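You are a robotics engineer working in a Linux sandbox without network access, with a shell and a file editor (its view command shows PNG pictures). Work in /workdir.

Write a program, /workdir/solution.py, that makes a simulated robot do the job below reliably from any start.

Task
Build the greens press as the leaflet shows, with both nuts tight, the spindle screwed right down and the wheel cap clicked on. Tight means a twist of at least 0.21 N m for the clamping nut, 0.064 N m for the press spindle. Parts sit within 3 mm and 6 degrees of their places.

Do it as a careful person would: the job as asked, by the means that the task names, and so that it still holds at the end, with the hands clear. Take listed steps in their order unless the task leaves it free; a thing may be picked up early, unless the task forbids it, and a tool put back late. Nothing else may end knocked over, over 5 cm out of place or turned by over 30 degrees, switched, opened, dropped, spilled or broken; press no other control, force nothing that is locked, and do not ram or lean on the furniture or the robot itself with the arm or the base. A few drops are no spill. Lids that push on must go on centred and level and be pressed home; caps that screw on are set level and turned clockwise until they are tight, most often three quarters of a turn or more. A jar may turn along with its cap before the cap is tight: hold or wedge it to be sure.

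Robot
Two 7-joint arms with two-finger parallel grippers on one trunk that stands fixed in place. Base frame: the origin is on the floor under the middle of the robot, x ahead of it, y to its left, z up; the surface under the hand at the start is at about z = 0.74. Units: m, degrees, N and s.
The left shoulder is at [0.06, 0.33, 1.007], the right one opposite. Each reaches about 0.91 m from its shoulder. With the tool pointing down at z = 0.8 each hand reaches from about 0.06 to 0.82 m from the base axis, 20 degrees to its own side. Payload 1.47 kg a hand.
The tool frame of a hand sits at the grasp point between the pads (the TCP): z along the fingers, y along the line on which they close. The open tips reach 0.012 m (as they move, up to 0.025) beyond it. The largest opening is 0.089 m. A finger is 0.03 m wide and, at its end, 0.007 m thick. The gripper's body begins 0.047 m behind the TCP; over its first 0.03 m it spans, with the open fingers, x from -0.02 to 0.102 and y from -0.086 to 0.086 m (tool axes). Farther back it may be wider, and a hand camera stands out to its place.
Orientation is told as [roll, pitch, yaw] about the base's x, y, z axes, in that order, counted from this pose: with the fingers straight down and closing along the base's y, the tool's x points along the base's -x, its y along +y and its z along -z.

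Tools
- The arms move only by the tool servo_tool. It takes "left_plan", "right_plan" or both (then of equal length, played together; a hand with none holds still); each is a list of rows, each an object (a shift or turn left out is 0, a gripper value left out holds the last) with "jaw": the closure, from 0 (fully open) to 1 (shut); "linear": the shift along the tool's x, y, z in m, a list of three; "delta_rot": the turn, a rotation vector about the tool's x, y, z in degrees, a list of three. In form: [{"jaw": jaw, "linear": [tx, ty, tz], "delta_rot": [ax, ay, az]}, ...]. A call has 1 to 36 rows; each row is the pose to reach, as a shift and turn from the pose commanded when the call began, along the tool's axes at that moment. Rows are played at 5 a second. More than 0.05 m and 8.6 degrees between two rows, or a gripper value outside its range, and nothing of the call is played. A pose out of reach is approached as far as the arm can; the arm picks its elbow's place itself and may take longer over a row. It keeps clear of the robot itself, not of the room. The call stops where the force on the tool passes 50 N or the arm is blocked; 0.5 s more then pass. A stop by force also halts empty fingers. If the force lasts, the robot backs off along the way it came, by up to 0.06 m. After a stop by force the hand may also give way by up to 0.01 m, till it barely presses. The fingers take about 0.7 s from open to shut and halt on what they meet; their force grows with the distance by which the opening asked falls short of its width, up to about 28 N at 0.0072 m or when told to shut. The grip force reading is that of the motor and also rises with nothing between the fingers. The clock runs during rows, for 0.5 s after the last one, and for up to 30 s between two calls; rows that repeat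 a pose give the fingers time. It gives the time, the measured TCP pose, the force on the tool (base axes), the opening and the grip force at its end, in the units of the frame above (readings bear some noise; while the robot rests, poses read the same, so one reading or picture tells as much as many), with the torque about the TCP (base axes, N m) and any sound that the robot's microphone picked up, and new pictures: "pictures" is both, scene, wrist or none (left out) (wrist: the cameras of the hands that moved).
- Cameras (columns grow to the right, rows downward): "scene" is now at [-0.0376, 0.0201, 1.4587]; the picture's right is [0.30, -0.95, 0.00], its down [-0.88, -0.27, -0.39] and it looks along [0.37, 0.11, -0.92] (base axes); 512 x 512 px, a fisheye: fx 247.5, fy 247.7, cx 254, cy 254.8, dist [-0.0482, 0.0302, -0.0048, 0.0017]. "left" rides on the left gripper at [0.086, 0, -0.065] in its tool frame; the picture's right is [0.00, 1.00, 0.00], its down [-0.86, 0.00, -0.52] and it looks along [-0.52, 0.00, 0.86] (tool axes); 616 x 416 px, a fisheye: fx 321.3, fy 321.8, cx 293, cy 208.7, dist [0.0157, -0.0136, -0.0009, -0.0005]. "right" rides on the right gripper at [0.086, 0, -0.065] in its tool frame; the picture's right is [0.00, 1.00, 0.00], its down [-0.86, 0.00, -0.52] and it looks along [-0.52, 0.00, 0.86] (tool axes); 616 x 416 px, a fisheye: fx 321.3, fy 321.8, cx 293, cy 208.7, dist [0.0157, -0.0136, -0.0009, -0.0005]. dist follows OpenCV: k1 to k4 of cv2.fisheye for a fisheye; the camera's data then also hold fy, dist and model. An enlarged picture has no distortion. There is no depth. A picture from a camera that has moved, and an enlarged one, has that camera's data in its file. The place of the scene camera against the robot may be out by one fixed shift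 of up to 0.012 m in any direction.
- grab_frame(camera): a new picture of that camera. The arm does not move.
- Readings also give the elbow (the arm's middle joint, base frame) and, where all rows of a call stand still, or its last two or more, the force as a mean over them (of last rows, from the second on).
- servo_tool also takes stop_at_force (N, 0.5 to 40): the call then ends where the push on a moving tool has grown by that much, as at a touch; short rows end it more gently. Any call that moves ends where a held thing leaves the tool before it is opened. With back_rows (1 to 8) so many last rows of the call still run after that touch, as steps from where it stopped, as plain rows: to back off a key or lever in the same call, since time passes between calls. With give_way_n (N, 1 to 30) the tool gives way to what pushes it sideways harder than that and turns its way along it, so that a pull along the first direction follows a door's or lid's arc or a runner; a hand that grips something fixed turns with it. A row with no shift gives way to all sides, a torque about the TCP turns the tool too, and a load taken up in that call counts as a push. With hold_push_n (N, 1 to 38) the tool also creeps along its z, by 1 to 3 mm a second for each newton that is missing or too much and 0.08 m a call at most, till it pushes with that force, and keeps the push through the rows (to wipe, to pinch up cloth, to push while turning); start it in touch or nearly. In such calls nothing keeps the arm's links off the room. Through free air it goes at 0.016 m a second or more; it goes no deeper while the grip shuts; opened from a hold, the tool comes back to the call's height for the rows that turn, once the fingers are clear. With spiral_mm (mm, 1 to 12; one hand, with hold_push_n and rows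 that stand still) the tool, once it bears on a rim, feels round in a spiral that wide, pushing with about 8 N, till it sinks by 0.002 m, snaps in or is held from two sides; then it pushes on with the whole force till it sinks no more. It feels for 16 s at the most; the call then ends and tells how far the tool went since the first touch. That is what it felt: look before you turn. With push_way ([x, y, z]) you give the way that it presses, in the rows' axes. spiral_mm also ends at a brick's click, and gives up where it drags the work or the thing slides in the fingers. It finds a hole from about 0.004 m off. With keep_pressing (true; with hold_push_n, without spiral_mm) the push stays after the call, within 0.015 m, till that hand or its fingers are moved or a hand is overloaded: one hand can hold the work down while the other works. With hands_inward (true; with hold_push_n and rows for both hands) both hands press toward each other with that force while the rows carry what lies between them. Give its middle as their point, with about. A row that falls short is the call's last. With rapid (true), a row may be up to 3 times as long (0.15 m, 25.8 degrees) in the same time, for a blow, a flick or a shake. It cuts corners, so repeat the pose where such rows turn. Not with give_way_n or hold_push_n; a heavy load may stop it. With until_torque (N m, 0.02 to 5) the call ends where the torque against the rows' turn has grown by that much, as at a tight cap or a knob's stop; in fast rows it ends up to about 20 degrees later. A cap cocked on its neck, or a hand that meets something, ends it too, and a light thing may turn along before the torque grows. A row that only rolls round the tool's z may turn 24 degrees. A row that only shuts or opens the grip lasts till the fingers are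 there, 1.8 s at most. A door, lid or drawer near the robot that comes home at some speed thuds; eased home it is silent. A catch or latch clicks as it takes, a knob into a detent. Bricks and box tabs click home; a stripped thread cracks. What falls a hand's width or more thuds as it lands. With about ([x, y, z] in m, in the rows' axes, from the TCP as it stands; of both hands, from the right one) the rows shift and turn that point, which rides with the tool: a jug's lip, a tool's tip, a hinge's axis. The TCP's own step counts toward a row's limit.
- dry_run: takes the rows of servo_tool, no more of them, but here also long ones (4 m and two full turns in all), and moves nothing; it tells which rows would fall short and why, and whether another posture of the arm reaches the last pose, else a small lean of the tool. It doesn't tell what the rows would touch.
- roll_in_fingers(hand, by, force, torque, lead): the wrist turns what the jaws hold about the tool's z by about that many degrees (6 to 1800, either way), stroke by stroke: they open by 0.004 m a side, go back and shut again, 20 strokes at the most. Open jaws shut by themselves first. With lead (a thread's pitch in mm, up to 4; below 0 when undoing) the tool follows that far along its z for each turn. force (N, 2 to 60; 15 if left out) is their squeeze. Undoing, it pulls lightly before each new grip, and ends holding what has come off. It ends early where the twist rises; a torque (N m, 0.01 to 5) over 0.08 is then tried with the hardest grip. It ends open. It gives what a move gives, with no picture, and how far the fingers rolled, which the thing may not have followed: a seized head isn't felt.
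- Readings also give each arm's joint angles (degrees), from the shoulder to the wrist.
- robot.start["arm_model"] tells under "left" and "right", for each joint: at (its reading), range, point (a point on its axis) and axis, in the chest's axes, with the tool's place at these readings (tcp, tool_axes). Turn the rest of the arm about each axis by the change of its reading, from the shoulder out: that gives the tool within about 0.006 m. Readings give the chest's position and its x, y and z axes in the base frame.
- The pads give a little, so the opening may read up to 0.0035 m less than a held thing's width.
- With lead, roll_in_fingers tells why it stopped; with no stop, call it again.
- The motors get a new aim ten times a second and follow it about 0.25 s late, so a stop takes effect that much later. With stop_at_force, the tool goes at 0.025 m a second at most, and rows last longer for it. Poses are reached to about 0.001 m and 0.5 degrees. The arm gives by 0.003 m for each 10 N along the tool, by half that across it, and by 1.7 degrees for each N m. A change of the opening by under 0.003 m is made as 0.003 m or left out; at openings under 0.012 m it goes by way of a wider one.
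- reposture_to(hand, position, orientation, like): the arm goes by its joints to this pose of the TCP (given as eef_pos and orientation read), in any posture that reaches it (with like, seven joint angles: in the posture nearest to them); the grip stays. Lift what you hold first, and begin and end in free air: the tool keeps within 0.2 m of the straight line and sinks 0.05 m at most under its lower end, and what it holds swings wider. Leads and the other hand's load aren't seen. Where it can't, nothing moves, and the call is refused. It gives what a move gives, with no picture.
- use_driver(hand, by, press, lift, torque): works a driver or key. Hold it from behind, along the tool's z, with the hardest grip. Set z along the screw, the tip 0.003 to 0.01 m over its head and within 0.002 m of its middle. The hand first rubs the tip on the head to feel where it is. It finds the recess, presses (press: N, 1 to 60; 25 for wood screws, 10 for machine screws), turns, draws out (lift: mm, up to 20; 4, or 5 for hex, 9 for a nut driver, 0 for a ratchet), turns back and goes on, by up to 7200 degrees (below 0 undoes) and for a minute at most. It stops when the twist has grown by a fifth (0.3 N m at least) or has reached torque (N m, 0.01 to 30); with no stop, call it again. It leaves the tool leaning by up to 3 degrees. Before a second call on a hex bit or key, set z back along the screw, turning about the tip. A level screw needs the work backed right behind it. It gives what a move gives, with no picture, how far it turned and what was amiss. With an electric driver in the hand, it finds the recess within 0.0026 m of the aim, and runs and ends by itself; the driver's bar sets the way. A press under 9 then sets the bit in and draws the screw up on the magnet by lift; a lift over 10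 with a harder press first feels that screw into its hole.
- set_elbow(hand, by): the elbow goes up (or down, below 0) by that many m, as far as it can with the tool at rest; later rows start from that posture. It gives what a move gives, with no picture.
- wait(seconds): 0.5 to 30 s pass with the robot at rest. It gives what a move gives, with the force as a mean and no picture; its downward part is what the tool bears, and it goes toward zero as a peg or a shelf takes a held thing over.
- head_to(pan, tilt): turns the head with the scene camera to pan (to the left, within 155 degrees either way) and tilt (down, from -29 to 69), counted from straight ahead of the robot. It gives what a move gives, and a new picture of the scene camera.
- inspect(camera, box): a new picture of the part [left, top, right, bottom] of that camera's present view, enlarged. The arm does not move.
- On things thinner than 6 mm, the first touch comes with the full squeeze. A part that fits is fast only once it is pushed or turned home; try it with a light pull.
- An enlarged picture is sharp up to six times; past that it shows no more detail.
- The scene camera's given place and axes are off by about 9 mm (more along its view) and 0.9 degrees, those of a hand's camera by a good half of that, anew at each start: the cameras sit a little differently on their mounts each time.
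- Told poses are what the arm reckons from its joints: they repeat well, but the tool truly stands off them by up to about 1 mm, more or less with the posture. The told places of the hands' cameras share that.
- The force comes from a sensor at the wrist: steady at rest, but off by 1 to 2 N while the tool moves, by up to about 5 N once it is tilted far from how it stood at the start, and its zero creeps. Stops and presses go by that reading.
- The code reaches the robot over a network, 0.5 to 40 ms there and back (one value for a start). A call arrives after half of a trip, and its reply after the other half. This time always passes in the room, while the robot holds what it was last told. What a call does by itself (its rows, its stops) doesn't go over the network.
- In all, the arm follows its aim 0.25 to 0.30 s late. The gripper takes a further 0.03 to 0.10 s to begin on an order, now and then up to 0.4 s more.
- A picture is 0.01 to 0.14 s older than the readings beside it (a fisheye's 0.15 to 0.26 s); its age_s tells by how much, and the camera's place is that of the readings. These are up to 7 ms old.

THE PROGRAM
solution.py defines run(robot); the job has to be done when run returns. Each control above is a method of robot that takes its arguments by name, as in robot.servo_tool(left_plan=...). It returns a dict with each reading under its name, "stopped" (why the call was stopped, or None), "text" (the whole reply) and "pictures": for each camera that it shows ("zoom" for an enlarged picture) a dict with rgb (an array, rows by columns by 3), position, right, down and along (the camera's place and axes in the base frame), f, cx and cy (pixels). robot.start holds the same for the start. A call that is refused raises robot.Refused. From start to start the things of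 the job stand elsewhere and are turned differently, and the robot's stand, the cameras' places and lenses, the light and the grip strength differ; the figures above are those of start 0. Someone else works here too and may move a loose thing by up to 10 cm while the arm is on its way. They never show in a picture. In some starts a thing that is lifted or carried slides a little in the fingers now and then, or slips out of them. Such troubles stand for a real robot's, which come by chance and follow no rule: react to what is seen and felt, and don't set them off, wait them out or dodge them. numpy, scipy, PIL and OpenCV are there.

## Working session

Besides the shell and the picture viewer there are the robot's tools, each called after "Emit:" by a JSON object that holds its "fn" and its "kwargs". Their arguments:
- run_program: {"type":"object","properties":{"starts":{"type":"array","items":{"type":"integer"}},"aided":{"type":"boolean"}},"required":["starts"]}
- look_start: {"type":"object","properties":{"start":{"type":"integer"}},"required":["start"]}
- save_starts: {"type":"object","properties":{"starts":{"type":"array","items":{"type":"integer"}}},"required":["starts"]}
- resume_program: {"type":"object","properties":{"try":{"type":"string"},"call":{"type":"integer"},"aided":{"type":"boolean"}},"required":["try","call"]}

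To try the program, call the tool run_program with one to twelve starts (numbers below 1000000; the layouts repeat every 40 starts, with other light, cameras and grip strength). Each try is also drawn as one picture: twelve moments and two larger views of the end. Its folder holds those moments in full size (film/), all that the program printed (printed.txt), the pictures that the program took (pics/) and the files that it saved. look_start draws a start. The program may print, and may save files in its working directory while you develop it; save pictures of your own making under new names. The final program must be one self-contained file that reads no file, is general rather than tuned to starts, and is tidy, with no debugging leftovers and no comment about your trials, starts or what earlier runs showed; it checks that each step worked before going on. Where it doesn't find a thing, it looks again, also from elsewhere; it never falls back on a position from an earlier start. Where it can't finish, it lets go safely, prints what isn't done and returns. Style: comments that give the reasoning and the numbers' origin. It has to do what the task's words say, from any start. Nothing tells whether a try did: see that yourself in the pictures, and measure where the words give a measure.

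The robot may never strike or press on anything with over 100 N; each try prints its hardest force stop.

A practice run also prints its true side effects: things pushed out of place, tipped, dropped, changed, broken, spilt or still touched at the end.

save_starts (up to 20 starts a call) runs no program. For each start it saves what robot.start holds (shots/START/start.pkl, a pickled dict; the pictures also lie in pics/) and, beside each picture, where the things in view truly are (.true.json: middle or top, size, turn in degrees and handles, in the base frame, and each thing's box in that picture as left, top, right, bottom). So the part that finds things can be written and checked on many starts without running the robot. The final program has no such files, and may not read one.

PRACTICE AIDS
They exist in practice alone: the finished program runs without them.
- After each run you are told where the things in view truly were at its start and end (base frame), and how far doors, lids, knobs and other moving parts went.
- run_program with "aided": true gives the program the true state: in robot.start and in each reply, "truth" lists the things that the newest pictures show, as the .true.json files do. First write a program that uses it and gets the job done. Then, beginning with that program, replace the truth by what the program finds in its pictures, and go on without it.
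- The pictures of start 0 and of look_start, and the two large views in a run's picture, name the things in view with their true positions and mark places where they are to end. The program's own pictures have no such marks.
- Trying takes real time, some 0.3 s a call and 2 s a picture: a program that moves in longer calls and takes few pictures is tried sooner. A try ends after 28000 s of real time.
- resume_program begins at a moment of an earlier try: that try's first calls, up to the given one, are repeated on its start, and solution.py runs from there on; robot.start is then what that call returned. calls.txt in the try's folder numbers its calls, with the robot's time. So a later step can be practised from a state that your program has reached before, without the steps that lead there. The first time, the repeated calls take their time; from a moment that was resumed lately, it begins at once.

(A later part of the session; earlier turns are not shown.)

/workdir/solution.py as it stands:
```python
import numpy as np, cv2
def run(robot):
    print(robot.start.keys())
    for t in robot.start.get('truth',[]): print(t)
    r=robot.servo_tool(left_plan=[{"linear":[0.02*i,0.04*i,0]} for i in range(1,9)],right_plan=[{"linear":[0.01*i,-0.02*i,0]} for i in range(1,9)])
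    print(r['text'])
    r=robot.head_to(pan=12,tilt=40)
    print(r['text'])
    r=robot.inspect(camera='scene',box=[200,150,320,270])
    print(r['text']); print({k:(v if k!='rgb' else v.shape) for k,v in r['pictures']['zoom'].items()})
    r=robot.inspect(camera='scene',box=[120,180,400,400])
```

View /workdir/runs/004_start0/film.png

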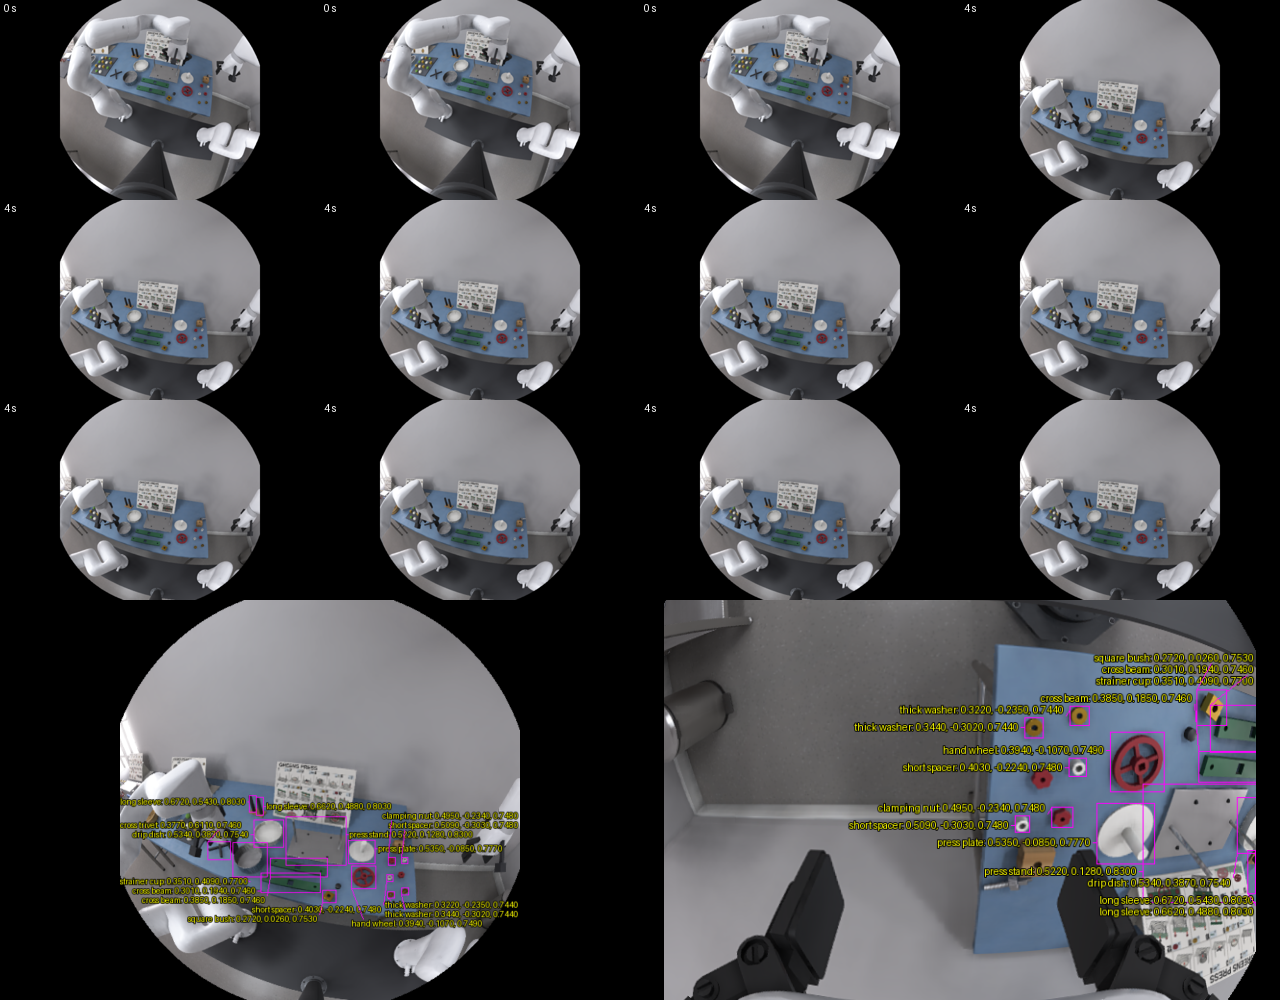

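View /workdir/runs/004_start0/pics/003_zoom.png

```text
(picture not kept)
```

View /workdir/runs/004_start0/pics/004_zoom.png

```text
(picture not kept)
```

```bash
cd /workdir; mkdir -p dev; cat > dev/base.py <<'E'
import numpy as np, cv2
from scipy.spatial.transform import Rotation as Rot
R0=np.diag([-1.,1.,-1.])
def rpy(r,p,y): return Rot.from_euler('xyz',[r,p,y],degrees=True).as_matrix()@R0
class B:
    def __init__(s,robot):
        s.r=robot; s.last=robot.start
    def pose(s,h): return np.array(s.last[h+'_eef_pos']), rpy(*s.last[h+'_orientation'])
    def move(s,h,p,R,jaw=None,step=0.04,**k):
        p0,Ra=s.pose(h)
        d=Ra.T@(np.array(p)-p0); rv=Rot.from_matrix(Ra.T@R).as_rotvec(degrees=True)
        n=int(max(1,np.ceil(np.linalg.norm(d)/step),np.ceil(np.linalg.norm(rv)/8)))
        rows=[{"linear":list(map(float,d*i/n)),"delta_rot":list(map(float,rv*i/n))} for i in range(1,n+1)]
        if jaw is not None:
            for r in rows: r['jaw']=jaw
        s.last=s.r.servo_tool(**{h+'_plan':rows},**k)
        return s.last
E
cat dev/base.py > solution.py; cat >> solution.py <<'E'
def run(robot):
    b=B(robot)
    b.move('right',[0.3,-0.42,1.09],rpy(0,0,0))
    print(b.move('left',[0.55,0.15,1.03],rpy(0,-20,0),pictures='wrist')['text'])
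    for box in ([150,60,450,260],[150,60,300,160],[300,60,450,160],[150,130,300,230],[300,130,450,230],[150,200,300,300],[300,200,450,300]):
        robot.inspect(camera='left',box=box)
E
```

```text
(no output)
```

Emit:
{"fn": "run_program", "kwargs": {"starts": [0]}}

```text
start 0: the program ran to its end; ended at 3 s after 9 calls; force stops 0; side effects: none; picture: runs/005_start0/film.png
truly, at the start (base frame, m): press stand middle [0.522, 0.128, 0.83], turned -89.0 degrees; drip dish middle [0.534, 0.387, 0.754], turned -93.0 degrees; cross trivet middle [0.377, 0.611, 0.746], turned -143.0 degrees; strainer cup middle [0.351, 0.409, 0.77], turned 3.0 degrees; press plate middle [0.535, -0.085, 0.777], turned -90.0 degrees; long sleeve middle [0.672, 0.543, 0.803], turned -100.0 degrees; cross beam middle [0.301, 0.194, 0.746], turned -87.0 degrees; short spacer middle [0.509, -0.303, 0.748], turned -29.0 degrees; thick washer middle [0.322, -0.235, 0.744], turned 175.0 degrees; long sleeve middle [0.662, 0.488, 0.803], turned -100.0 degrees; cross beam middle [0.385, 0.185, 0.746], turned -89.0 degrees; short spacer middle [0.403, -0.224, 0.748], turned -129.0 degrees; thick washer middle [0.344, -0.302, 0.744], turned 20.0 degrees; square bush middle [0.272, 0.026, 0.753], turned 69.0 degrees; hand wheel middle [0.394, -0.107, 0.749], turned 25.0 degrees; clamping nut middle [0.495, -0.234, 0.748], turned -36.0 degrees
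truly, at the end (base frame, m): press stand middle [0.522, 0.128, 0.83], turned -89.0 degrees; drip dish middle [0.534, 0.387, 0.754], turned -93.0 degrees; cross trivet middle [0.377, 0.611, 0.746], turned -143.0 degrees; strainer cup middle [0.351, 0.409, 0.77], turned 3.0 degrees; press plate middle [0.535, -0.085, 0.777], turned -90.0 degrees; long sleeve middle [0.672, 0.543, 0.803], turned -100.0 degrees; cross beam middle [0.301, 0.194, 0.746], turned -87.0 degrees; short spacer middle [0.509, -0.303, 0.748], turned -29.0 degrees; thick washer middle [0.322, -0.235, 0.744], turned 175.0 degrees; long sleeve middle [0.662, 0.488, 0.803], turned -100.0 degrees; cross beam middle [0.385, 0.185, 0.746], turned -89.0 degrees; short spacer middle [0.403, -0.224, 0.748], turned -129.0 degrees; thick washer middle [0.344, -0.302, 0.744], turned 20.0 degrees; square bush middle [0.272, 0.026, 0.753], turned 69.0 degrees; hand wheel middle [0.394, -0.107, 0.749], turned 25.0 degrees; clamping nut middle [0.495, -0.234, 0.748], turned -36.0 degrees
t: 3.2
left_eef_pos: [0.55, 0.15, 1.0293]
left_orientation: [0.0, -19.9, -0.2]
left_contact_force: [-0.6, 0.3, 0.7]
left_moment: [-0.06, -0.05, -0.01]
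left_width: 0.0889
left_grasp_force: 0.0
left_joint angles: [26.2, -5.0, -3.4, 118.3, -10.5, 48.6, -151.7]
left_elbow: [0.0849, 0.3211, 1.303]
right_eef_pos: [0.3, -0.4195, 1.0893]
right_orientation: [0.0, -0.1, -0.2]
right_contact_force: [0.2, -0.2, 0.2]
right_moment: [0.03, 0.04, 0.0]
right_width: 0.0889
right_grasp_force: 0.1
right_joint angles: [57.8, -67.7, -35.5, 129.0, -35.1, 110.3, -150.9]
right_elbow: [-0.0498, -0.5619, 1.1569]
left joints allow a turn about the tool's z of: [20.0, -330.0]
chest position: [-0.0, -0.0001, 1.0071]
chest axes: [[1.0, 0.0, 0.0], [0.0, 1.0, 0.0001], [0.0, -0.0001, 1.0]]
head pan, tilt: [17.3, 67.3]
```

View /workdir/runs/005_start0/pics/002_left.png

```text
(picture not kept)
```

```bash
cd /workdir; ls runs/005_start0/pics; cat runs/005_start0/pics/00[34]_zoom.json; python3 -c "
import cv2,numpy as np
ims=[cv2.imread(f'runs/005_start0/pics/00{i}_zoom.png')[::-1,::-1] for i in range(3,10)]
print([i.shape for i in ims])
cv2.imwrite('/tmp/a.png',np.vstack([np.hstack([ims[6],ims[5]]),np.hstack([ims[4],ims[3]]),np.hstack([ims[2],ims[1]])]))
"
```

```text
000_left.json
000_left.png
000_right.json
000_right.png
000_scene.json
000_scene.png
002_left.json
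002_left.png
003_zoom.json
003_zoom.png
004_zoom.json
004_zoom.png
005_zoom.json
005_zoom.png
006_zoom.json
006_zoom.png
007_zoom.json
007_zoom.png
008_zoom.json
008_zoom.png
009_zoom.json
009_zoom.png
{"position": [0.4472, 0.1499, 1.0612], "right": [0.003, 1.0, -0.0004], "down": [0.629, -0.0015, 0.7774], "along": [0.7774, -0.0026, -0.629], "f": 565.1, "cx": 290.9, "cy": 412.3, "age_s": 0.233}{"position": [0.4472, 0.1499, 1.0612], "right": [0.0029, 1.0, -0.0004], "down": [0.6288, -0.0015, 0.7776], "along": [0.7776, -0.0025, -0.6288], "f": 1144.2, "cx": 589.3, "cy": 701.2, "age_s": 0.243}[(616, 616, 3), (616, 616, 3), (616, 616, 3), (616, 616, 3), (616, 616, 3), (616, 616, 3), (616, 616, 3)]
```

View /tmp/a.png

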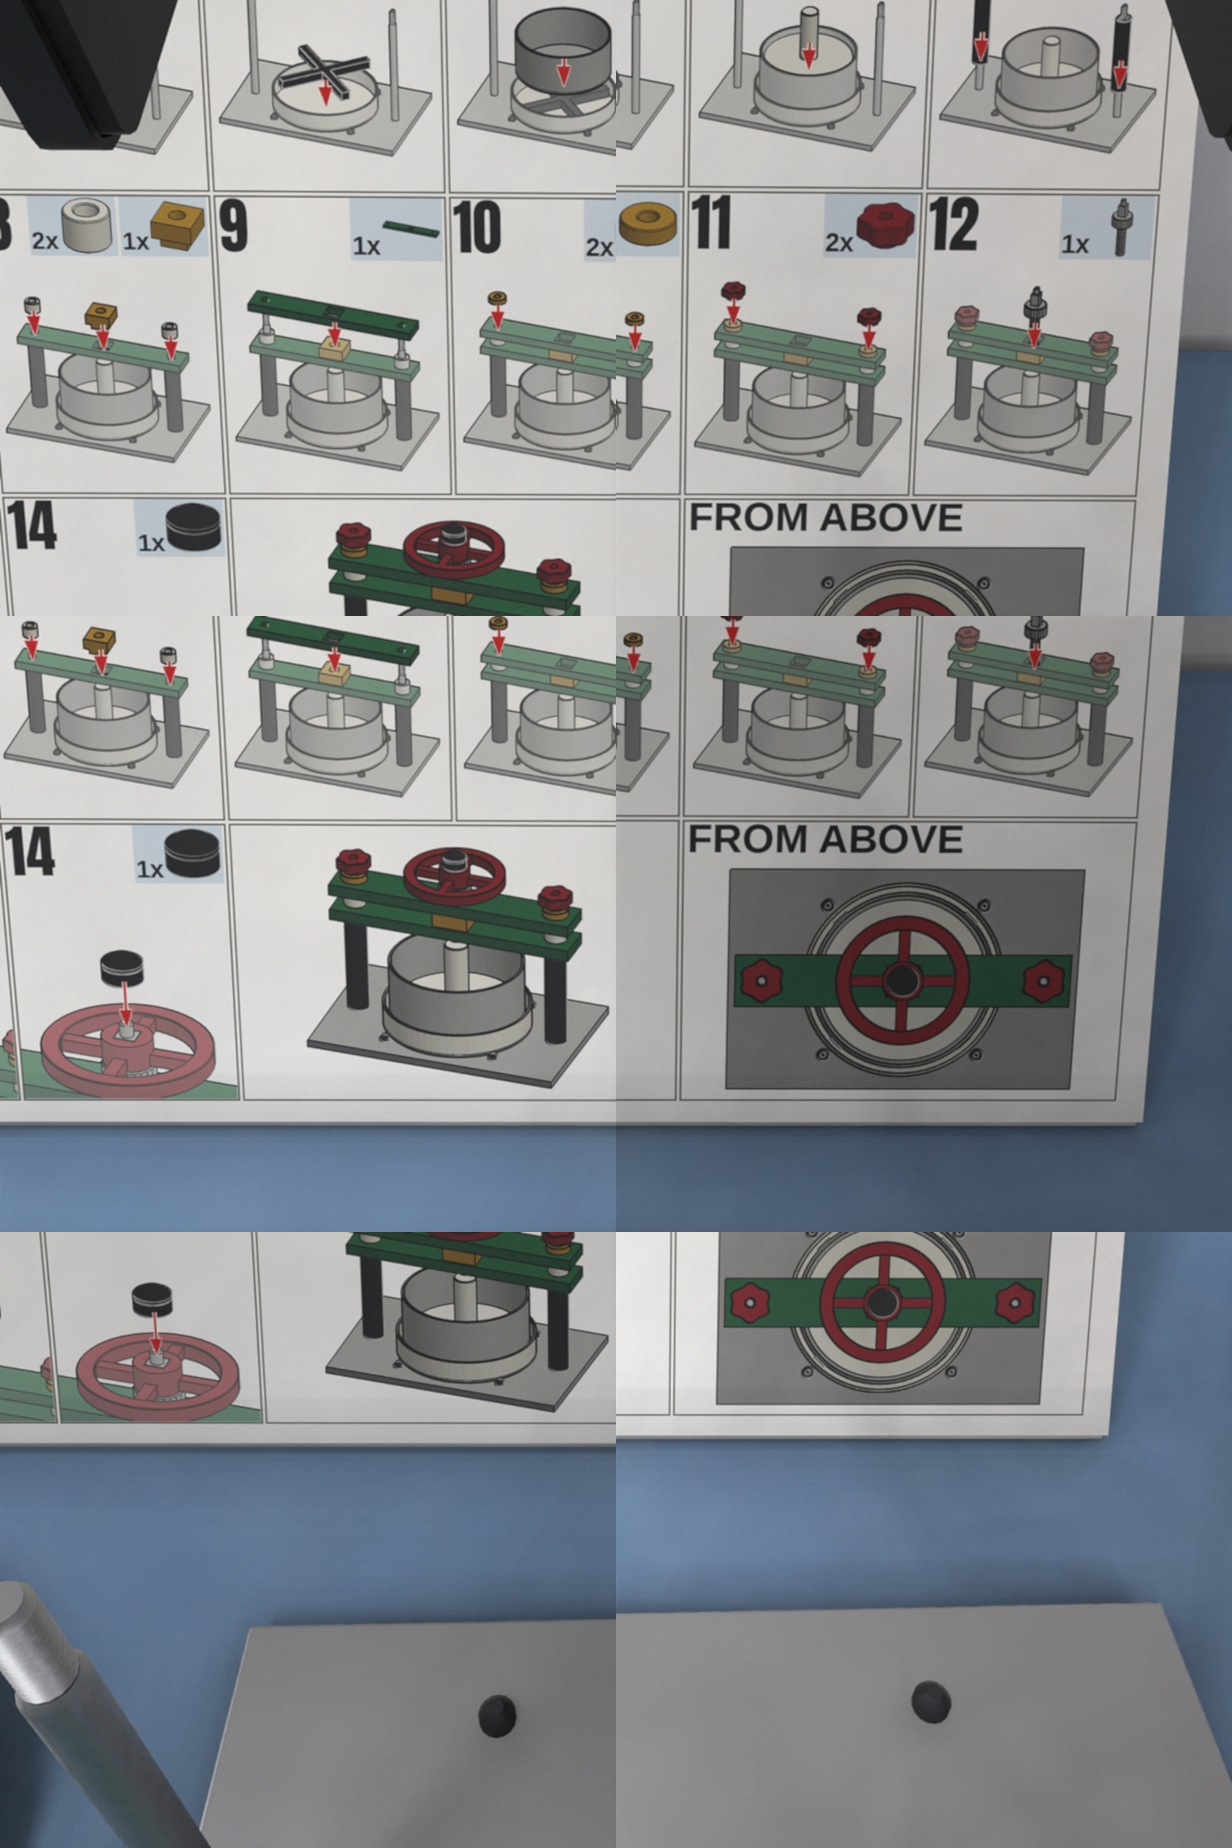

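```bash
cd /workdir; python3 -c "
import cv2,numpy as np,pickle
for k in range(2):
  ims=[]
  for s in range(k*12,k*12+12):
    S=pickle.load(open(f'shots/{s}/start.pkl','rb'))
    im=np.ascontiguousarray(S['pictures']['right']['rgb'][::-1,::-1,::-1])
    cv2.putText(im,str(s),(10,30),0,1,(0,255,255),2)
    ims.append(im)
  cv2.imwrite(f'/tmp/a{k}.png',np.vstack([np.hstack(ims[i*3:i*3+3]) for i in range(4)]))
"
```

```text
(no output)
```

View /tmp/a0.png

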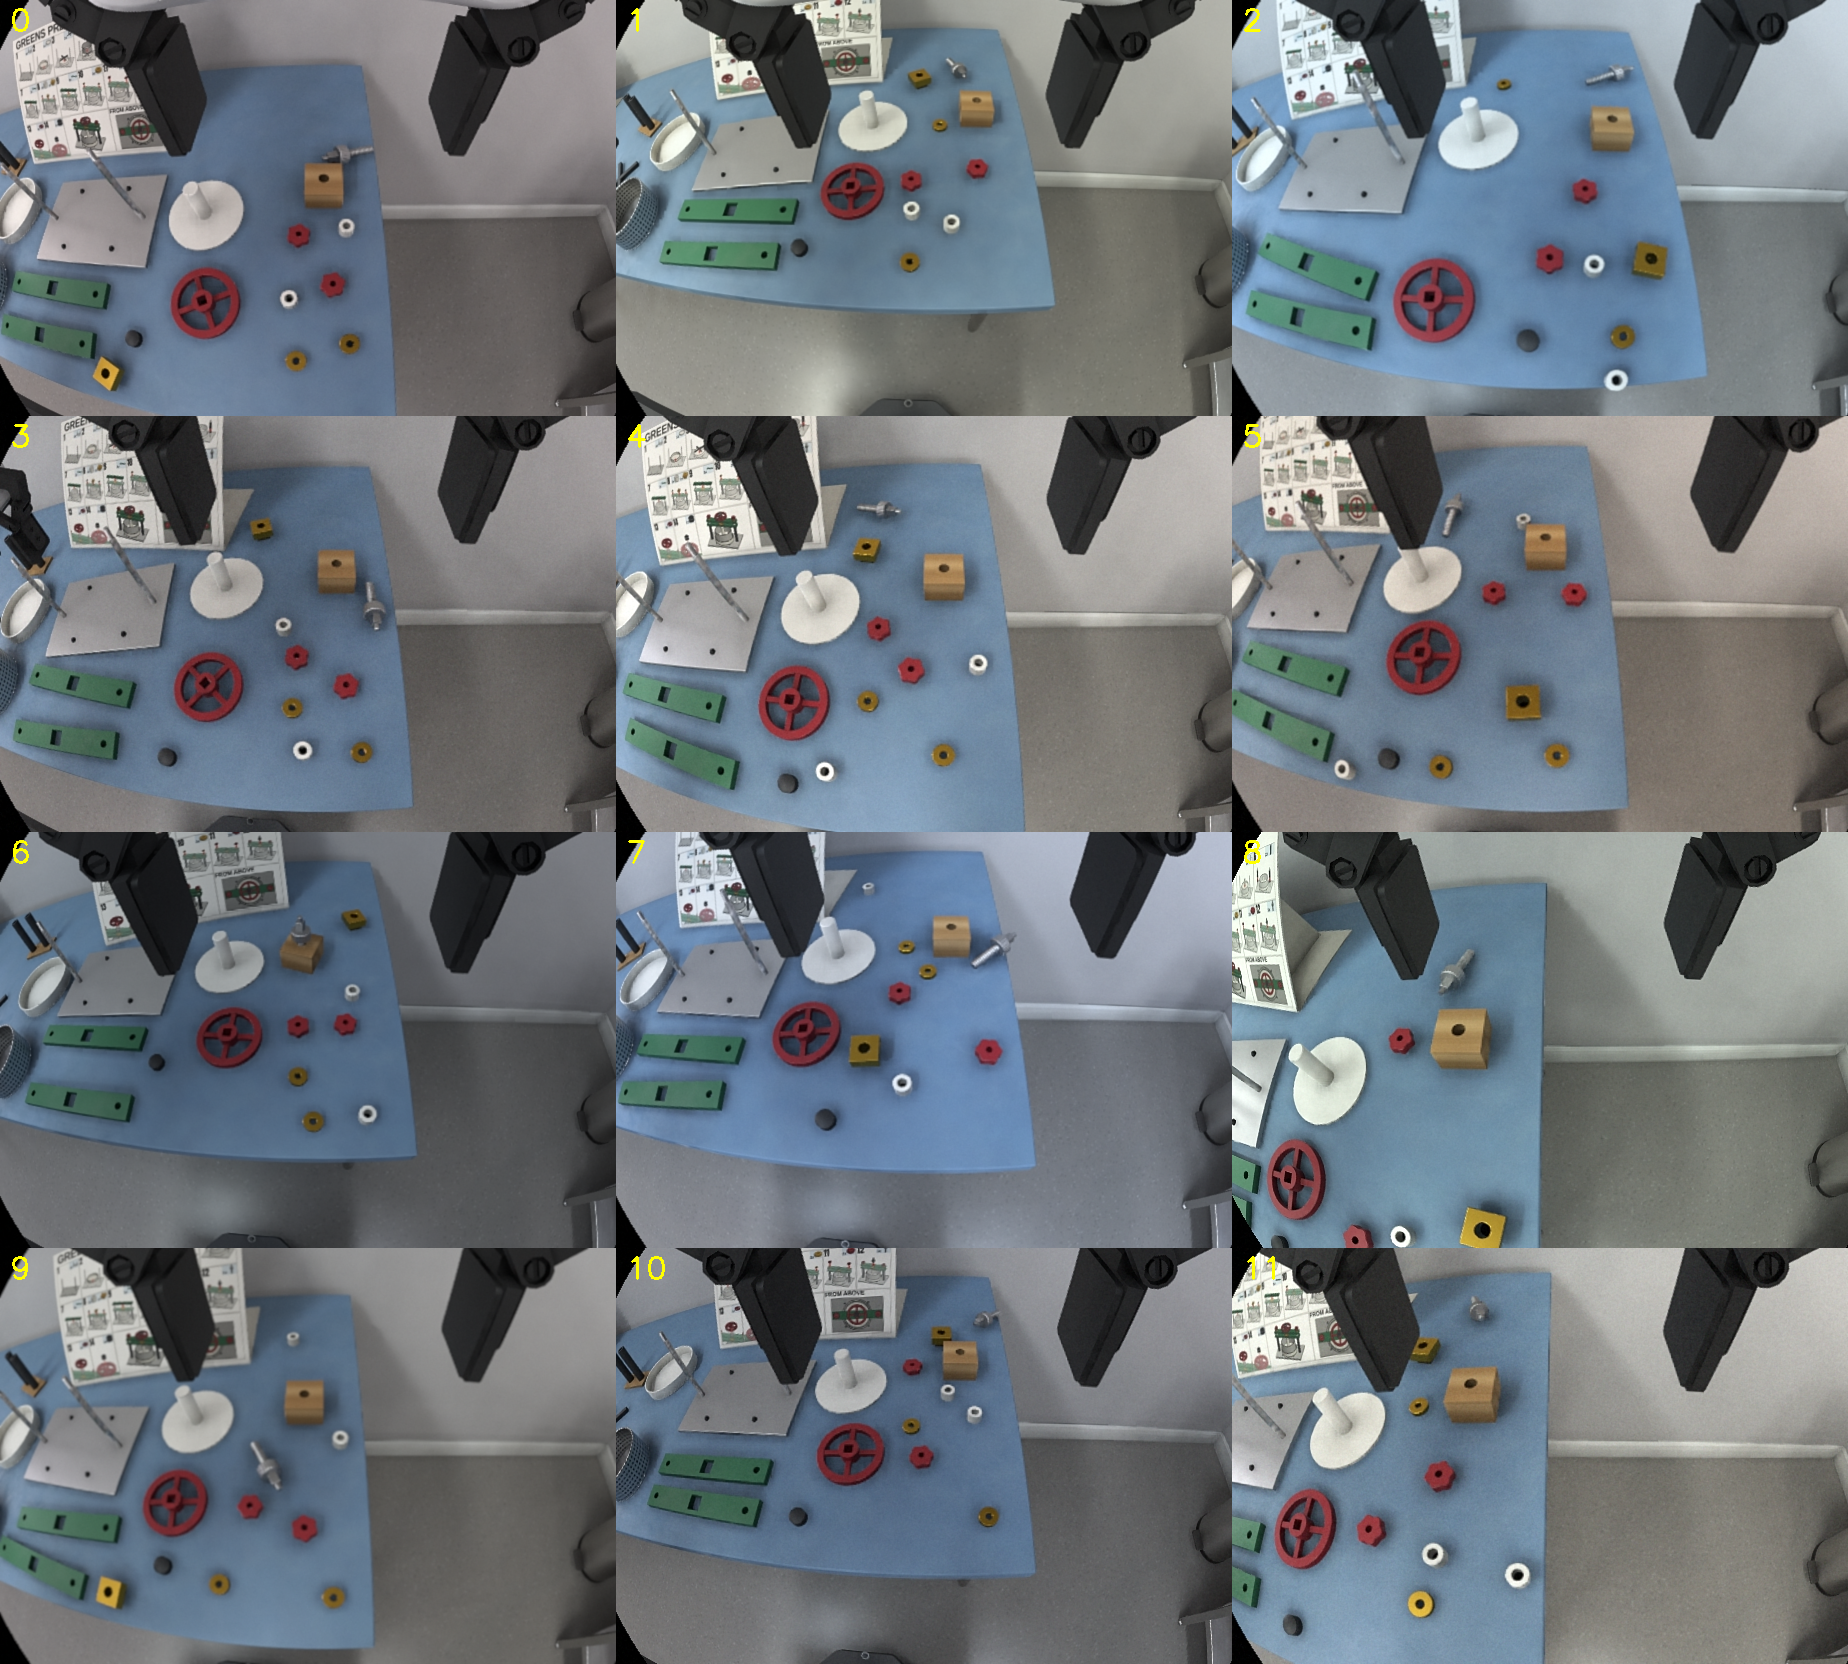

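```bash
cd /workdir; python3 -c "
import cv2,numpy as np,pickle
ims=[]
for s in range(12,40):
    S=pickle.load(open(f'shots/{s}/start.pkl','rb'))
    im=np.ascontiguousarray(S['pictures']['right']['rgb'][::-1,::-1,::-1][:,:460])
    cv2.putText(im,str(s),(10,30),0,1,(0,255,255),2)
    ims.append(cv2.resize(im,None,fx=0.7,fy=0.7,interpolation=cv2.INTER_AREA))
ims+=[ims[0]*0]*2
cv2.imwrite(f'/tmp/a1.png',np.vstack([np.hstack(ims[i*6:i*6+6]) for i in range(5)]))
"
cat > /tmp/lay2.py <<'E'
import json,glob,pickle,numpy as np,collections
A=collections.defaultdict(list)
for s in range(40):
    th={}
    for c in ['scene','left','right']:
        d=json.load(open(f'shots/{s}/pics/000_{c}.true.json'))
        for t in d['things']:
            th[(t['name'],tuple(t['centre']))]=t
    st=[t for t in th.values() if t['name']=='press stand'][0]
    print(s,len(th),st['centre'],st['yaw'],st['size'],st['foot_top_z'], [ (t['name'],t['tilt']) for t in th.values() if t['tilt']])
    for t in th.values():
        c=np.array(t['centre']); A[t['name']].append([*c,*(c-st['centre'])[:2],np.hypot(c[0]-.06,c[1]-.33),np.hypot(c[0]-.06,c[1]+.33),*t['size'],t['yaw']])
np.set_printoptions(precision=3,suppress=True,linewidth=200)
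for k,v in A.items():
    v=np.array(v); print(k,len(v)); print('   ',v.min(0)); print('   ',v.max(0))
E
python3 /tmp/lay2.py
```

```text
0 16 [0.522, 0.128, 0.83] -89.0 [0.26, 0.17, 0.181] [0.74, 0.921] []
1 16 [0.653, 0.232, 0.83] -87.0 [0.26, 0.17, 0.181] [0.74, 0.921] []
2 16 [0.625, 0.146, 0.83] -91.0 [0.26, 0.17, 0.181] [0.74, 0.921] []
3 16 [0.568, 0.138, 0.83] -83.0 [0.26, 0.17, 0.181] [0.74, 0.921] []
4 16 [0.56, 0.189, 0.83] -90.0 [0.26, 0.17, 0.181] [0.74, 0.921] []
5 16 [0.627, 0.242, 0.83] -91.0 [0.26, 0.17, 0.181] [0.74, 0.921] []
6 16 [0.682, 0.154, 0.83] -91.0 [0.26, 0.17, 0.181] [0.74, 0.921] []
7 16 [0.678, 0.089, 0.83] -95.0 [0.26, 0.17, 0.181] [0.74, 0.921] []
8 16 [0.595, 0.257, 0.83] -89.0 [0.26, 0.17, 0.181] [0.74, 0.921] []
9 16 [0.61, 0.193, 0.83] -94.0 [0.26, 0.17, 0.181] [0.74, 0.921] []
10 16 [0.671, 0.127, 0.83] -93.0 [0.26, 0.17, 0.181] [0.74, 0.921] []
11 16 [0.63, 0.14, 0.83] -92.0 [0.26, 0.17, 0.181] [0.74, 0.921] []
12 16 [0.68, 0.153, 0.83] -86.0 [0.26, 0.17, 0.181] [0.74, 0.921] []
13 16 [0.592, 0.15, 0.83] -93.0 [0.26, 0.17, 0.181] [0.74, 0.921] []
14 16 [0.645, 0.14, 0.83] -92.0 [0.26, 0.17, 0.181] [0.74, 0.921] []
15 16 [0.681, 0.142, 0.83] -81.0 [0.26, 0.17, 0.181] [0.74, 0.921] []
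16 16 [0.548, 0.222, 0.83] -91.0 [0.26, 0.17, 0.181] [0.74, 0.921] []
17 16 [0.64, 0.19, 0.83] -88.0 [0.26, 0.17, 0.181] [0.74, 0.921] []
18 16 [0.535, 0.085, 0.83] -90.0 [0.26, 0.17, 0.181] [0.74, 0.921] []
19 16 [0.535, 0.095, 0.83] -95.0 [0.26, 0.17, 0.181] [0.74, 0.921] []
20 16 [0.619, 0.194, 0.83] -84.0 [0.26, 0.17, 0.181] [0.74, 0.921] []
21 16 [0.602, 0.243, 0.83] 94.0 [0.26, 0.17, 0.181] [0.74, 0.921] []
22 16 [0.666, 0.2, 0.83] -93.0 [0.26, 0.17, 0.181] [0.74, 0.921] []
23 16 [0.659, 0.086, 0.83] -83.0 [0.26, 0.17, 0.181] [0.74, 0.921] []
24 16 [0.658, 0.298, 0.83] -86.0 [0.26, 0.17, 0.181] [0.74, 0.921] []
25 16 [0.568, 0.237, 0.83] -81.0 [0.26, 0.17, 0.181] [0.74, 0.921] []
26 16 [0.536, 0.24, 0.83] -87.0 [0.26, 0.17, 0.181] [0.74, 0.921] []
27 16 [0.568, 0.228, 0.83] -94.0 [0.26, 0.17, 0.181] [0.74, 0.921] []
28 16 [0.574, 0.094, 0.83] -91.0 [0.26, 0.17, 0.181] [0.74, 0.921] []
29 16 [0.652, 0.083, 0.83] -90.0 [0.26, 0.17, 0.181] [0.74, 0.921] []
30 16 [0.685, 0.244, 0.83] -94.0 [0.26, 0.17, 0.181] [0.74, 0.921] []
31 16 [0.698, 0.172, 0.83] -90.0 [0.26, 0.17, 0.181] [0.74, 0.921] []
32 16 [0.498, 0.232, 0.83] -92.0 [0.26, 0.17, 0.181] [0.74, 0.921] []
33 16 [0.575, 0.148, 0.83] -95.0 [0.26, 0.17, 0.181] [0.74, 0.921] []
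34 16 [0.569, 0.252, 0.83] -90.0 [0.26, 0.17, 0.181] [0.74, 0.921] []
35 16 [0.663, 0.258, 0.83] -89.0 [0.26, 0.17, 0.181] [0.74, 0.921] []
36 16 [0.499, 0.192, 0.83] -91.0 [0.26, 0.17, 0.181] [0.74, 0.921] []
37 16 [0.674, 0.245, 0.83] -95.0 [0.26, 0.17, 0.181] [0.74, 0.921] []
38 16 [0.552, 0.245, 0.83] -85.0 [0.26, 0.17, 0.181] [0.74, 0.921] []
39 16 [0.648, 0.19, 0.83] -87.0 [0.26, 0.17, 0.181] [0.74, 0.921] []
press stand 40
    [  0.498   0.083   0.83    0.      0.      0.449   0.631   0.26    0.17    0.181 -95.   ]
    [ 0.698  0.298  0.83   0.     0.     0.663  0.867  0.26   0.17   0.181 94.   ]
drip dish 40
    [  0.5     0.322   0.754  -0.06    0.222   0.452   0.806   0.15    0.15    0.028 -98.   ]
    [ 0.763  0.53   0.754  0.092  0.294  0.706  1.06   0.15   0.15   0.028 87.   ]
cross trivet 40
    [   0.363    0.538    0.746   -0.195    0.422    0.396    0.936    0.138    0.138    0.012 -169.   ]
    [  0.654   0.789   0.746  -0.026   0.492   0.676   1.194   0.138   0.138   0.012 171.   ]
strainer cup 40
    [   0.299    0.33     0.77    -0.236    0.199    0.239    0.709    0.136    0.136    0.06  -175.   ]
    [  0.558   0.528   0.77   -0.133   0.299   0.51    0.968   0.136   0.136   0.06  174.   ]
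press plate 40
    [   0.525   -0.195    0.777   -0.026   -0.28     0.56     0.49     0.124    0.124    0.075 -165.   ]
    [ 0.739  0.043  0.777  0.113 -0.212  0.796  0.739  0.124  0.124  0.075 89.   ]
long sleeve 80
    [   0.511    0.425    0.803    0.013    0.241    0.534    0.976    0.022    0.022    0.11  -127.   ]
    [  0.84    0.731   0.803   0.216   0.473   0.827   1.284   0.022   0.022   0.11  -51.   ]
cross beam 80
    [   0.274    0.066    0.746   -0.265   -0.042    0.245    0.474    0.25     0.04     0.012 -101.   ]
    [ 0.559  0.289  0.746 -0.125  0.066  0.52   0.773  0.25   0.04   0.012 93.   ]
short spacer 80
    [   0.259   -0.336    0.748   -0.288   -0.476    0.331    0.264    0.022    0.022    0.016 -176.   ]
    [  0.892   0.178   0.748   0.235  -0.079   0.973   0.849   0.022   0.022   0.016 174.   ]
thick washer 80
    [   0.272   -0.39     0.744   -0.265   -0.485    0.398    0.269    0.026    0.026    0.008 -178.   ]
    [  0.805   0.078   0.744   0.245  -0.159   0.912   0.781   0.026   0.026   0.008 180.   ]
square bush 40
    [   0.272   -0.387    0.753   -0.25    -0.481    0.371    0.281    0.036    0.036    0.026 -178.   ]
    [  0.879   0.03    0.753   0.254  -0.102   0.974   0.86    0.036   0.036   0.026 173.   ]
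hand wheel 40
    [   0.343   -0.149    0.749   -0.202   -0.258    0.456    0.336    0.1      0.1      0.018 -173.   ]
    [  0.589   0.049   0.749  -0.09   -0.194   0.667   0.628   0.1     0.1     0.018 178.   ]
clamping nut 40
    [   0.378   -0.269    0.748   -0.19    -0.39     0.517    0.341    0.032    0.032    0.017 -179.   ]
    [  0.739  -0.063   0.748   0.12   -0.295   0.879   0.706   0.032   0.032   0.017 171.   ]
```

View /tmp/a1.png

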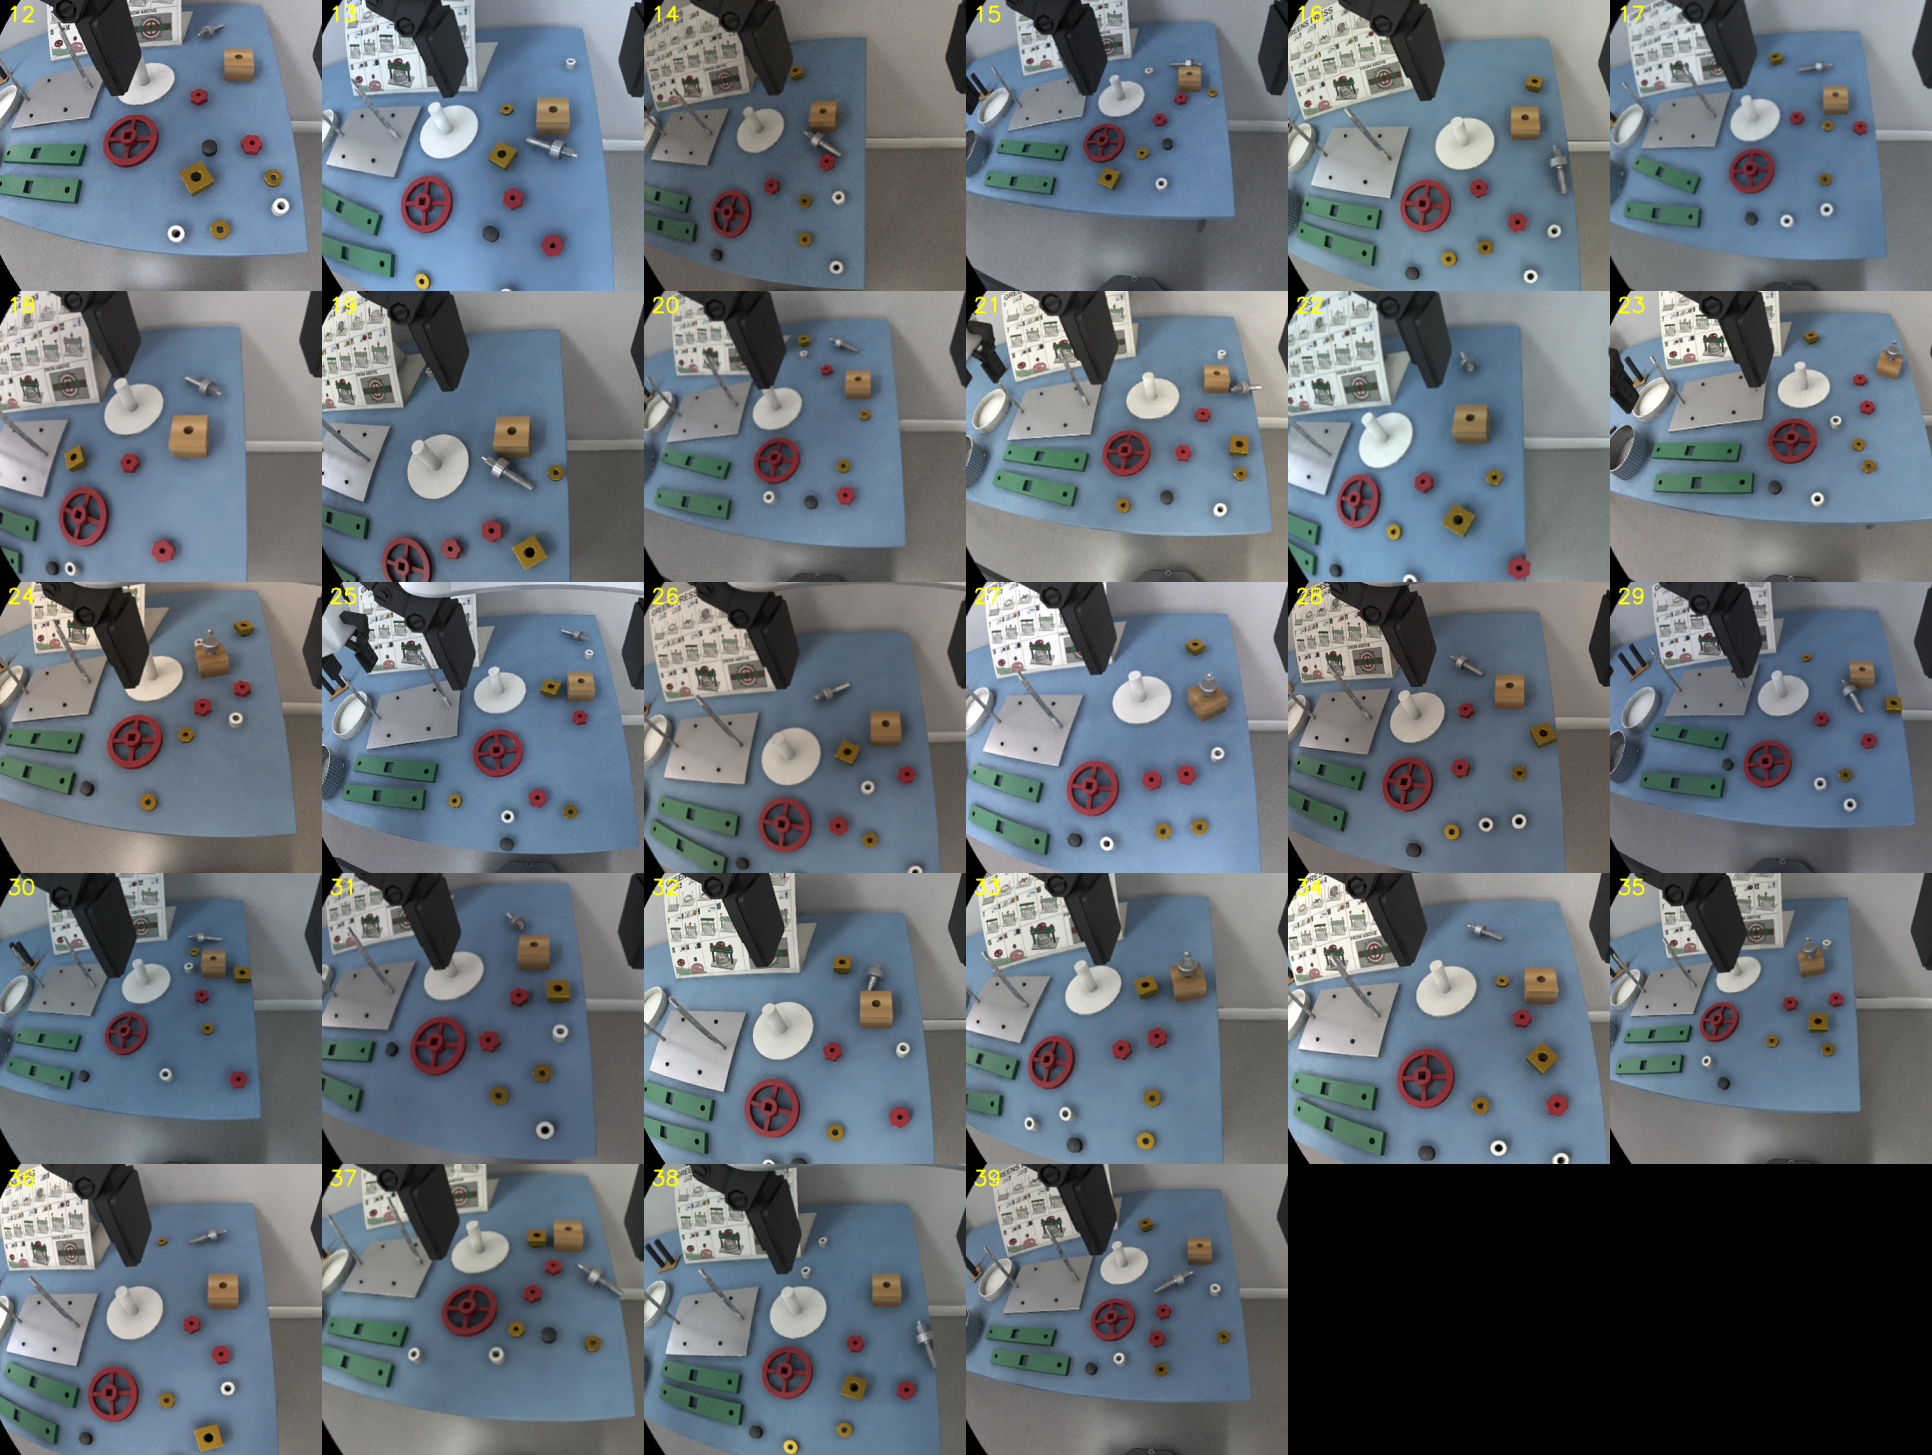

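```bash
cd /workdir; cat > dev/cam.py <<'E'
import numpy as np, cv2, json
class Cam:
    def __init__(s,d,rgb=None):
        s.p=np.array(d['position'],float); R=np.array([d['right'],d['down'],d['along']],float)
        u,_,vt=np.linalg.svd(R); s.R=u@vt
        s.f=d['f']; s.fy=d.get('fy',d['f']); s.c=np.array([d['cx'],d['cy']]); s.k=np.array(d['dist']) if 'dist' in d else None
        s.rgb=d.get('rgb',rgb)
    def proj(s,P):
        q=(np.asarray(P,float)-s.p)@s.R.T
        if s.k is None: return q[...,:2]/q[...,2:]*[s.f,s.fy]+s.c
        r=np.hypot(q[...,0],q[...,1])+1e-12; t=np.arctan2(r,q[...,2]); t2=t*t
        td=t*(1+t2*(s.k[0]+t2*(s.k[1]+t2*(s.k[2]+t2*s.k[3]))))
        return q[...,:2]*(td/r)[...,None]*[s.f,s.fy]+s.c
    def ray(s,uv):
        m=(np.asarray(uv,float)-s.c)/[s.f,s.fy]
        if s.k is None: q=np.concatenate([m,np.ones(m.shape[:-1]+(1,))],-1)
        else:
            td=np.linalg.norm(m,axis=-1)+1e-12; t=td.copy()
            for _ in range(8):
                t2=t*t; t=td/(1+t2*(s.k[0]+t2*(s.k[1]+t2*(s.k[2]+t2*s.k[3]))))
            q=np.concatenate([m*(np.sin(t)/td)[...,None],np.cos(t)[...,None]],-1)
        q=q/np.linalg.norm(q,axis=-1,keepdims=True)
        return q@s.R
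    def hit(s,uv,z):
        d=s.ray(uv); return s.p+d*((z-s.p[2])/d[...,2])[...,None]
def load(path):
    path=path.replace('.png','').replace('.json','')
    return Cam(json.load(open(path+'.json')),cv2.imread(path+'.png')[...,::-1].copy())
def tile(ims,n,path,scale=1.0):
    h=max(i.shape[0] for i in ims); w=max(i.shape[1] for i in ims)
    ims=[np.pad(i,((0,h-i.shape[0]),(0,w-i.shape[1]),(0,0))) for i in ims]
    while len(ims)%n: ims.append(ims[0]*0)
    o=np.vstack([np.hstack(ims[i:i+n]) for i in range(0,len(ims),n)])
    if scale!=1: o=cv2.resize(o,None,fx=scale,fy=scale,interpolation=cv2.INTER_AREA)
    cv2.imwrite(path,o[...,::-1])
E
python3 -c "
import sys; sys.path.insert(0,'dev')
from cam import *
c=load('shots/0/pics/000_right')
for n,uv,z in [('spindle',(268,262),.752),('block',(292,237),.79),('cap',(482,77),.75),('nut2',(283,131),.75),('nut1',(317,181),.75)]: print(n,c.hit(uv,z))
"

```

```text
spindle [ 0.64225338 -0.30854269  0.752     ]
block [ 0.56285128 -0.26818602  0.79      ]
cap [ 0.32927105 -0.00625319  0.75      ]
nut2 [ 0.42111633 -0.27961289  0.75      ]
nut1 [ 0.49468688 -0.23274973  0.75      ]
```

```bash
cd /workdir; cat dev/base.py dev/cam.py > solution.py; cat >> solution.py <<'E'
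def shot(b,h,P,size,R,dist=0.2):
    P=np.array(P)
    along=R@np.array([-0.52,0,0.854]); p=P-along*dist-R@np.array([0.086,0,-0.065])
    p0,_=b.pose(h)
    b.move(h,p,R); b.r.wait(seconds=0.5)
    c=Cam(b.r.grab_frame(camera=h)['pictures'][h])
    uv=c.proj(P); w=max(52,size/dist*321/2)
    b.r.inspect(camera=h,box=[int(uv[0]-w),int(uv[1]-w),int(uv[0]+w),int(uv[1]+w)])
def run(robot):
    b=B(robot)
    b.move('left',[0.3,0.42,1.05],rpy(0,0,0))
    R=rpy(0,-20,0)
    for P,s in [([.642,-.31,.752],.11),([.563,-.268,.77],.1),([.495,-.234,.748],.05),([.403,-.224,.748],.05),([.322,-.235,.744],.05),([.394,-.107,.749],.12),([.329,-.006,.748],.05),([.272,.026,.753],.06)]:
        shot(b,'right',P,s,R,0.26 if P[0]>0.55 else 0.22)
    b.move('right',[0.4,-0.1,1.0],R)
    shot(b,'right',[.535,-.085,.77],.15,R,0.3)
    b.move('right',[0.35,-0.4,1.0],R)
    R=rpy(0,0,0)
    for P,s,d in [([.377,.611,.746],.16,.25),([.351,.409,.77],.16,.25),([.301,.194,.746],.27,.27),([.534,.387,.754],.17,.36),([.667,.515,.80],.17,.27)]:
        shot(b,'left',P,s,R,d)
    b.move('left',[0.5,0.4,1.05],R)
    shot(b,'left',[.522,.128,.80],.32,R,0.35)
E
```

```text
(no output)
```

Emit:
{"fn": "run_program", "kwargs": {"starts": [0]}}

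```text
start 0: the program ran to its end; ended at 49 s after 64 calls; force stops 0; side effects: none; picture: runs/006_start0/film.png
truly, at the start (base frame, m): press stand middle [0.522, 0.128, 0.83], turned -89.0 degrees; drip dish middle [0.534, 0.387, 0.754], turned -93.0 degrees; cross trivet middle [0.377, 0.611, 0.746], turned -143.0 degrees; strainer cup middle [0.351, 0.409, 0.77], turned 3.0 degrees; press plate middle [0.535, -0.085, 0.777], turned -90.0 degrees; long sleeve middle [0.672, 0.543, 0.803], turned -100.0 degrees; cross beam middle [0.301, 0.194, 0.746], turned -87.0 degrees; short spacer middle [0.509, -0.303, 0.748], turned -29.0 degrees; thick washer middle [0.322, -0.235, 0.744], turned 175.0 degrees; long sleeve middle [0.662, 0.488, 0.803], turned -100.0 degrees; cross beam middle [0.385, 0.185, 0.746], turned -89.0 degrees; short spacer middle [0.403, -0.224, 0.748], turned -129.0 degrees; thick washer middle [0.344, -0.302, 0.744], turned 20.0 degrees; square bush middle [0.272, 0.026, 0.753], turned 69.0 degrees; hand wheel middle [0.394, -0.107, 0.749], turned 25.0 degrees; clamping nut middle [0.495, -0.234, 0.748], turned -36.0 degrees
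truly, at the end (base frame, m): press stand middle [0.522, 0.128, 0.83], turned -89.0 degrees; drip dish middle [0.534, 0.387, 0.754], turned -93.0 degrees; cross trivet middle [0.377, 0.611, 0.746], turned -143.0 degrees; strainer cup middle [0.351, 0.409, 0.77], turned 3.0 degrees; press plate middle [0.535, -0.085, 0.777], turned -90.0 degrees; long sleeve middle [0.672, 0.543, 0.803], turned -100.0 degrees; cross beam middle [0.301, 0.194, 0.746], turned -87.0 degrees; short spacer middle [0.509, -0.303, 0.748], turned -29.0 degrees; thick washer middle [0.322, -0.235, 0.744], turned 175.0 degrees; long sleeve middle [0.662, 0.488, 0.803], turned -100.0 degrees; cross beam middle [0.385, 0.185, 0.746], turned -89.0 degrees; short spacer middle [0.403, -0.224, 0.748], turned -129.0 degrees; thick washer middle [0.344, -0.302, 0.744], turned 20.0 degrees; square bush middle [0.272, 0.026, 0.753], turned 69.0 degrees; hand wheel middle [0.394, -0.107, 0.749], turned 25.0 degrees; clamping nut middle [0.495, -0.234, 0.748], turned -36.0 degrees
```

```bash
cd /workdir; python3 -c "
import sys,glob; sys.path.insert(0,'dev')
from cam import *
f=sorted(glob.glob('runs/006_start0/pics/*zoom.png')); print(f)
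ims=[load(x).rgb[::-1,::-1] for x in f]
tile(ims[:9],3,'/tmp/a.png'); tile(ims[9:],3,'/tmp/b.png')
"
```

```text
['runs/006_start0/pics/006_zoom.png', 'runs/006_start0/pics/010_zoom.png', 'runs/006_start0/pics/014_zoom.png', 'runs/006_start0/pics/019_zoom.png', 'runs/006_start0/pics/023_zoom.png', 'runs/006_start0/pics/028_zoom.png', 'runs/006_start0/pics/032_zoom.png', 'runs/006_start0/pics/037_zoom.png', 'runs/006_start0/pics/042_zoom.png', 'runs/006_start0/pics/048_zoom.png', 'runs/006_start0/pics/053_zoom.png', 'runs/006_start0/pics/057_zoom.png', 'runs/006_start0/pics/062_zoom.png', 'runs/006_start0/pics/066_zoom.png', 'runs/006_start0/pics/072_zoom.png']
```

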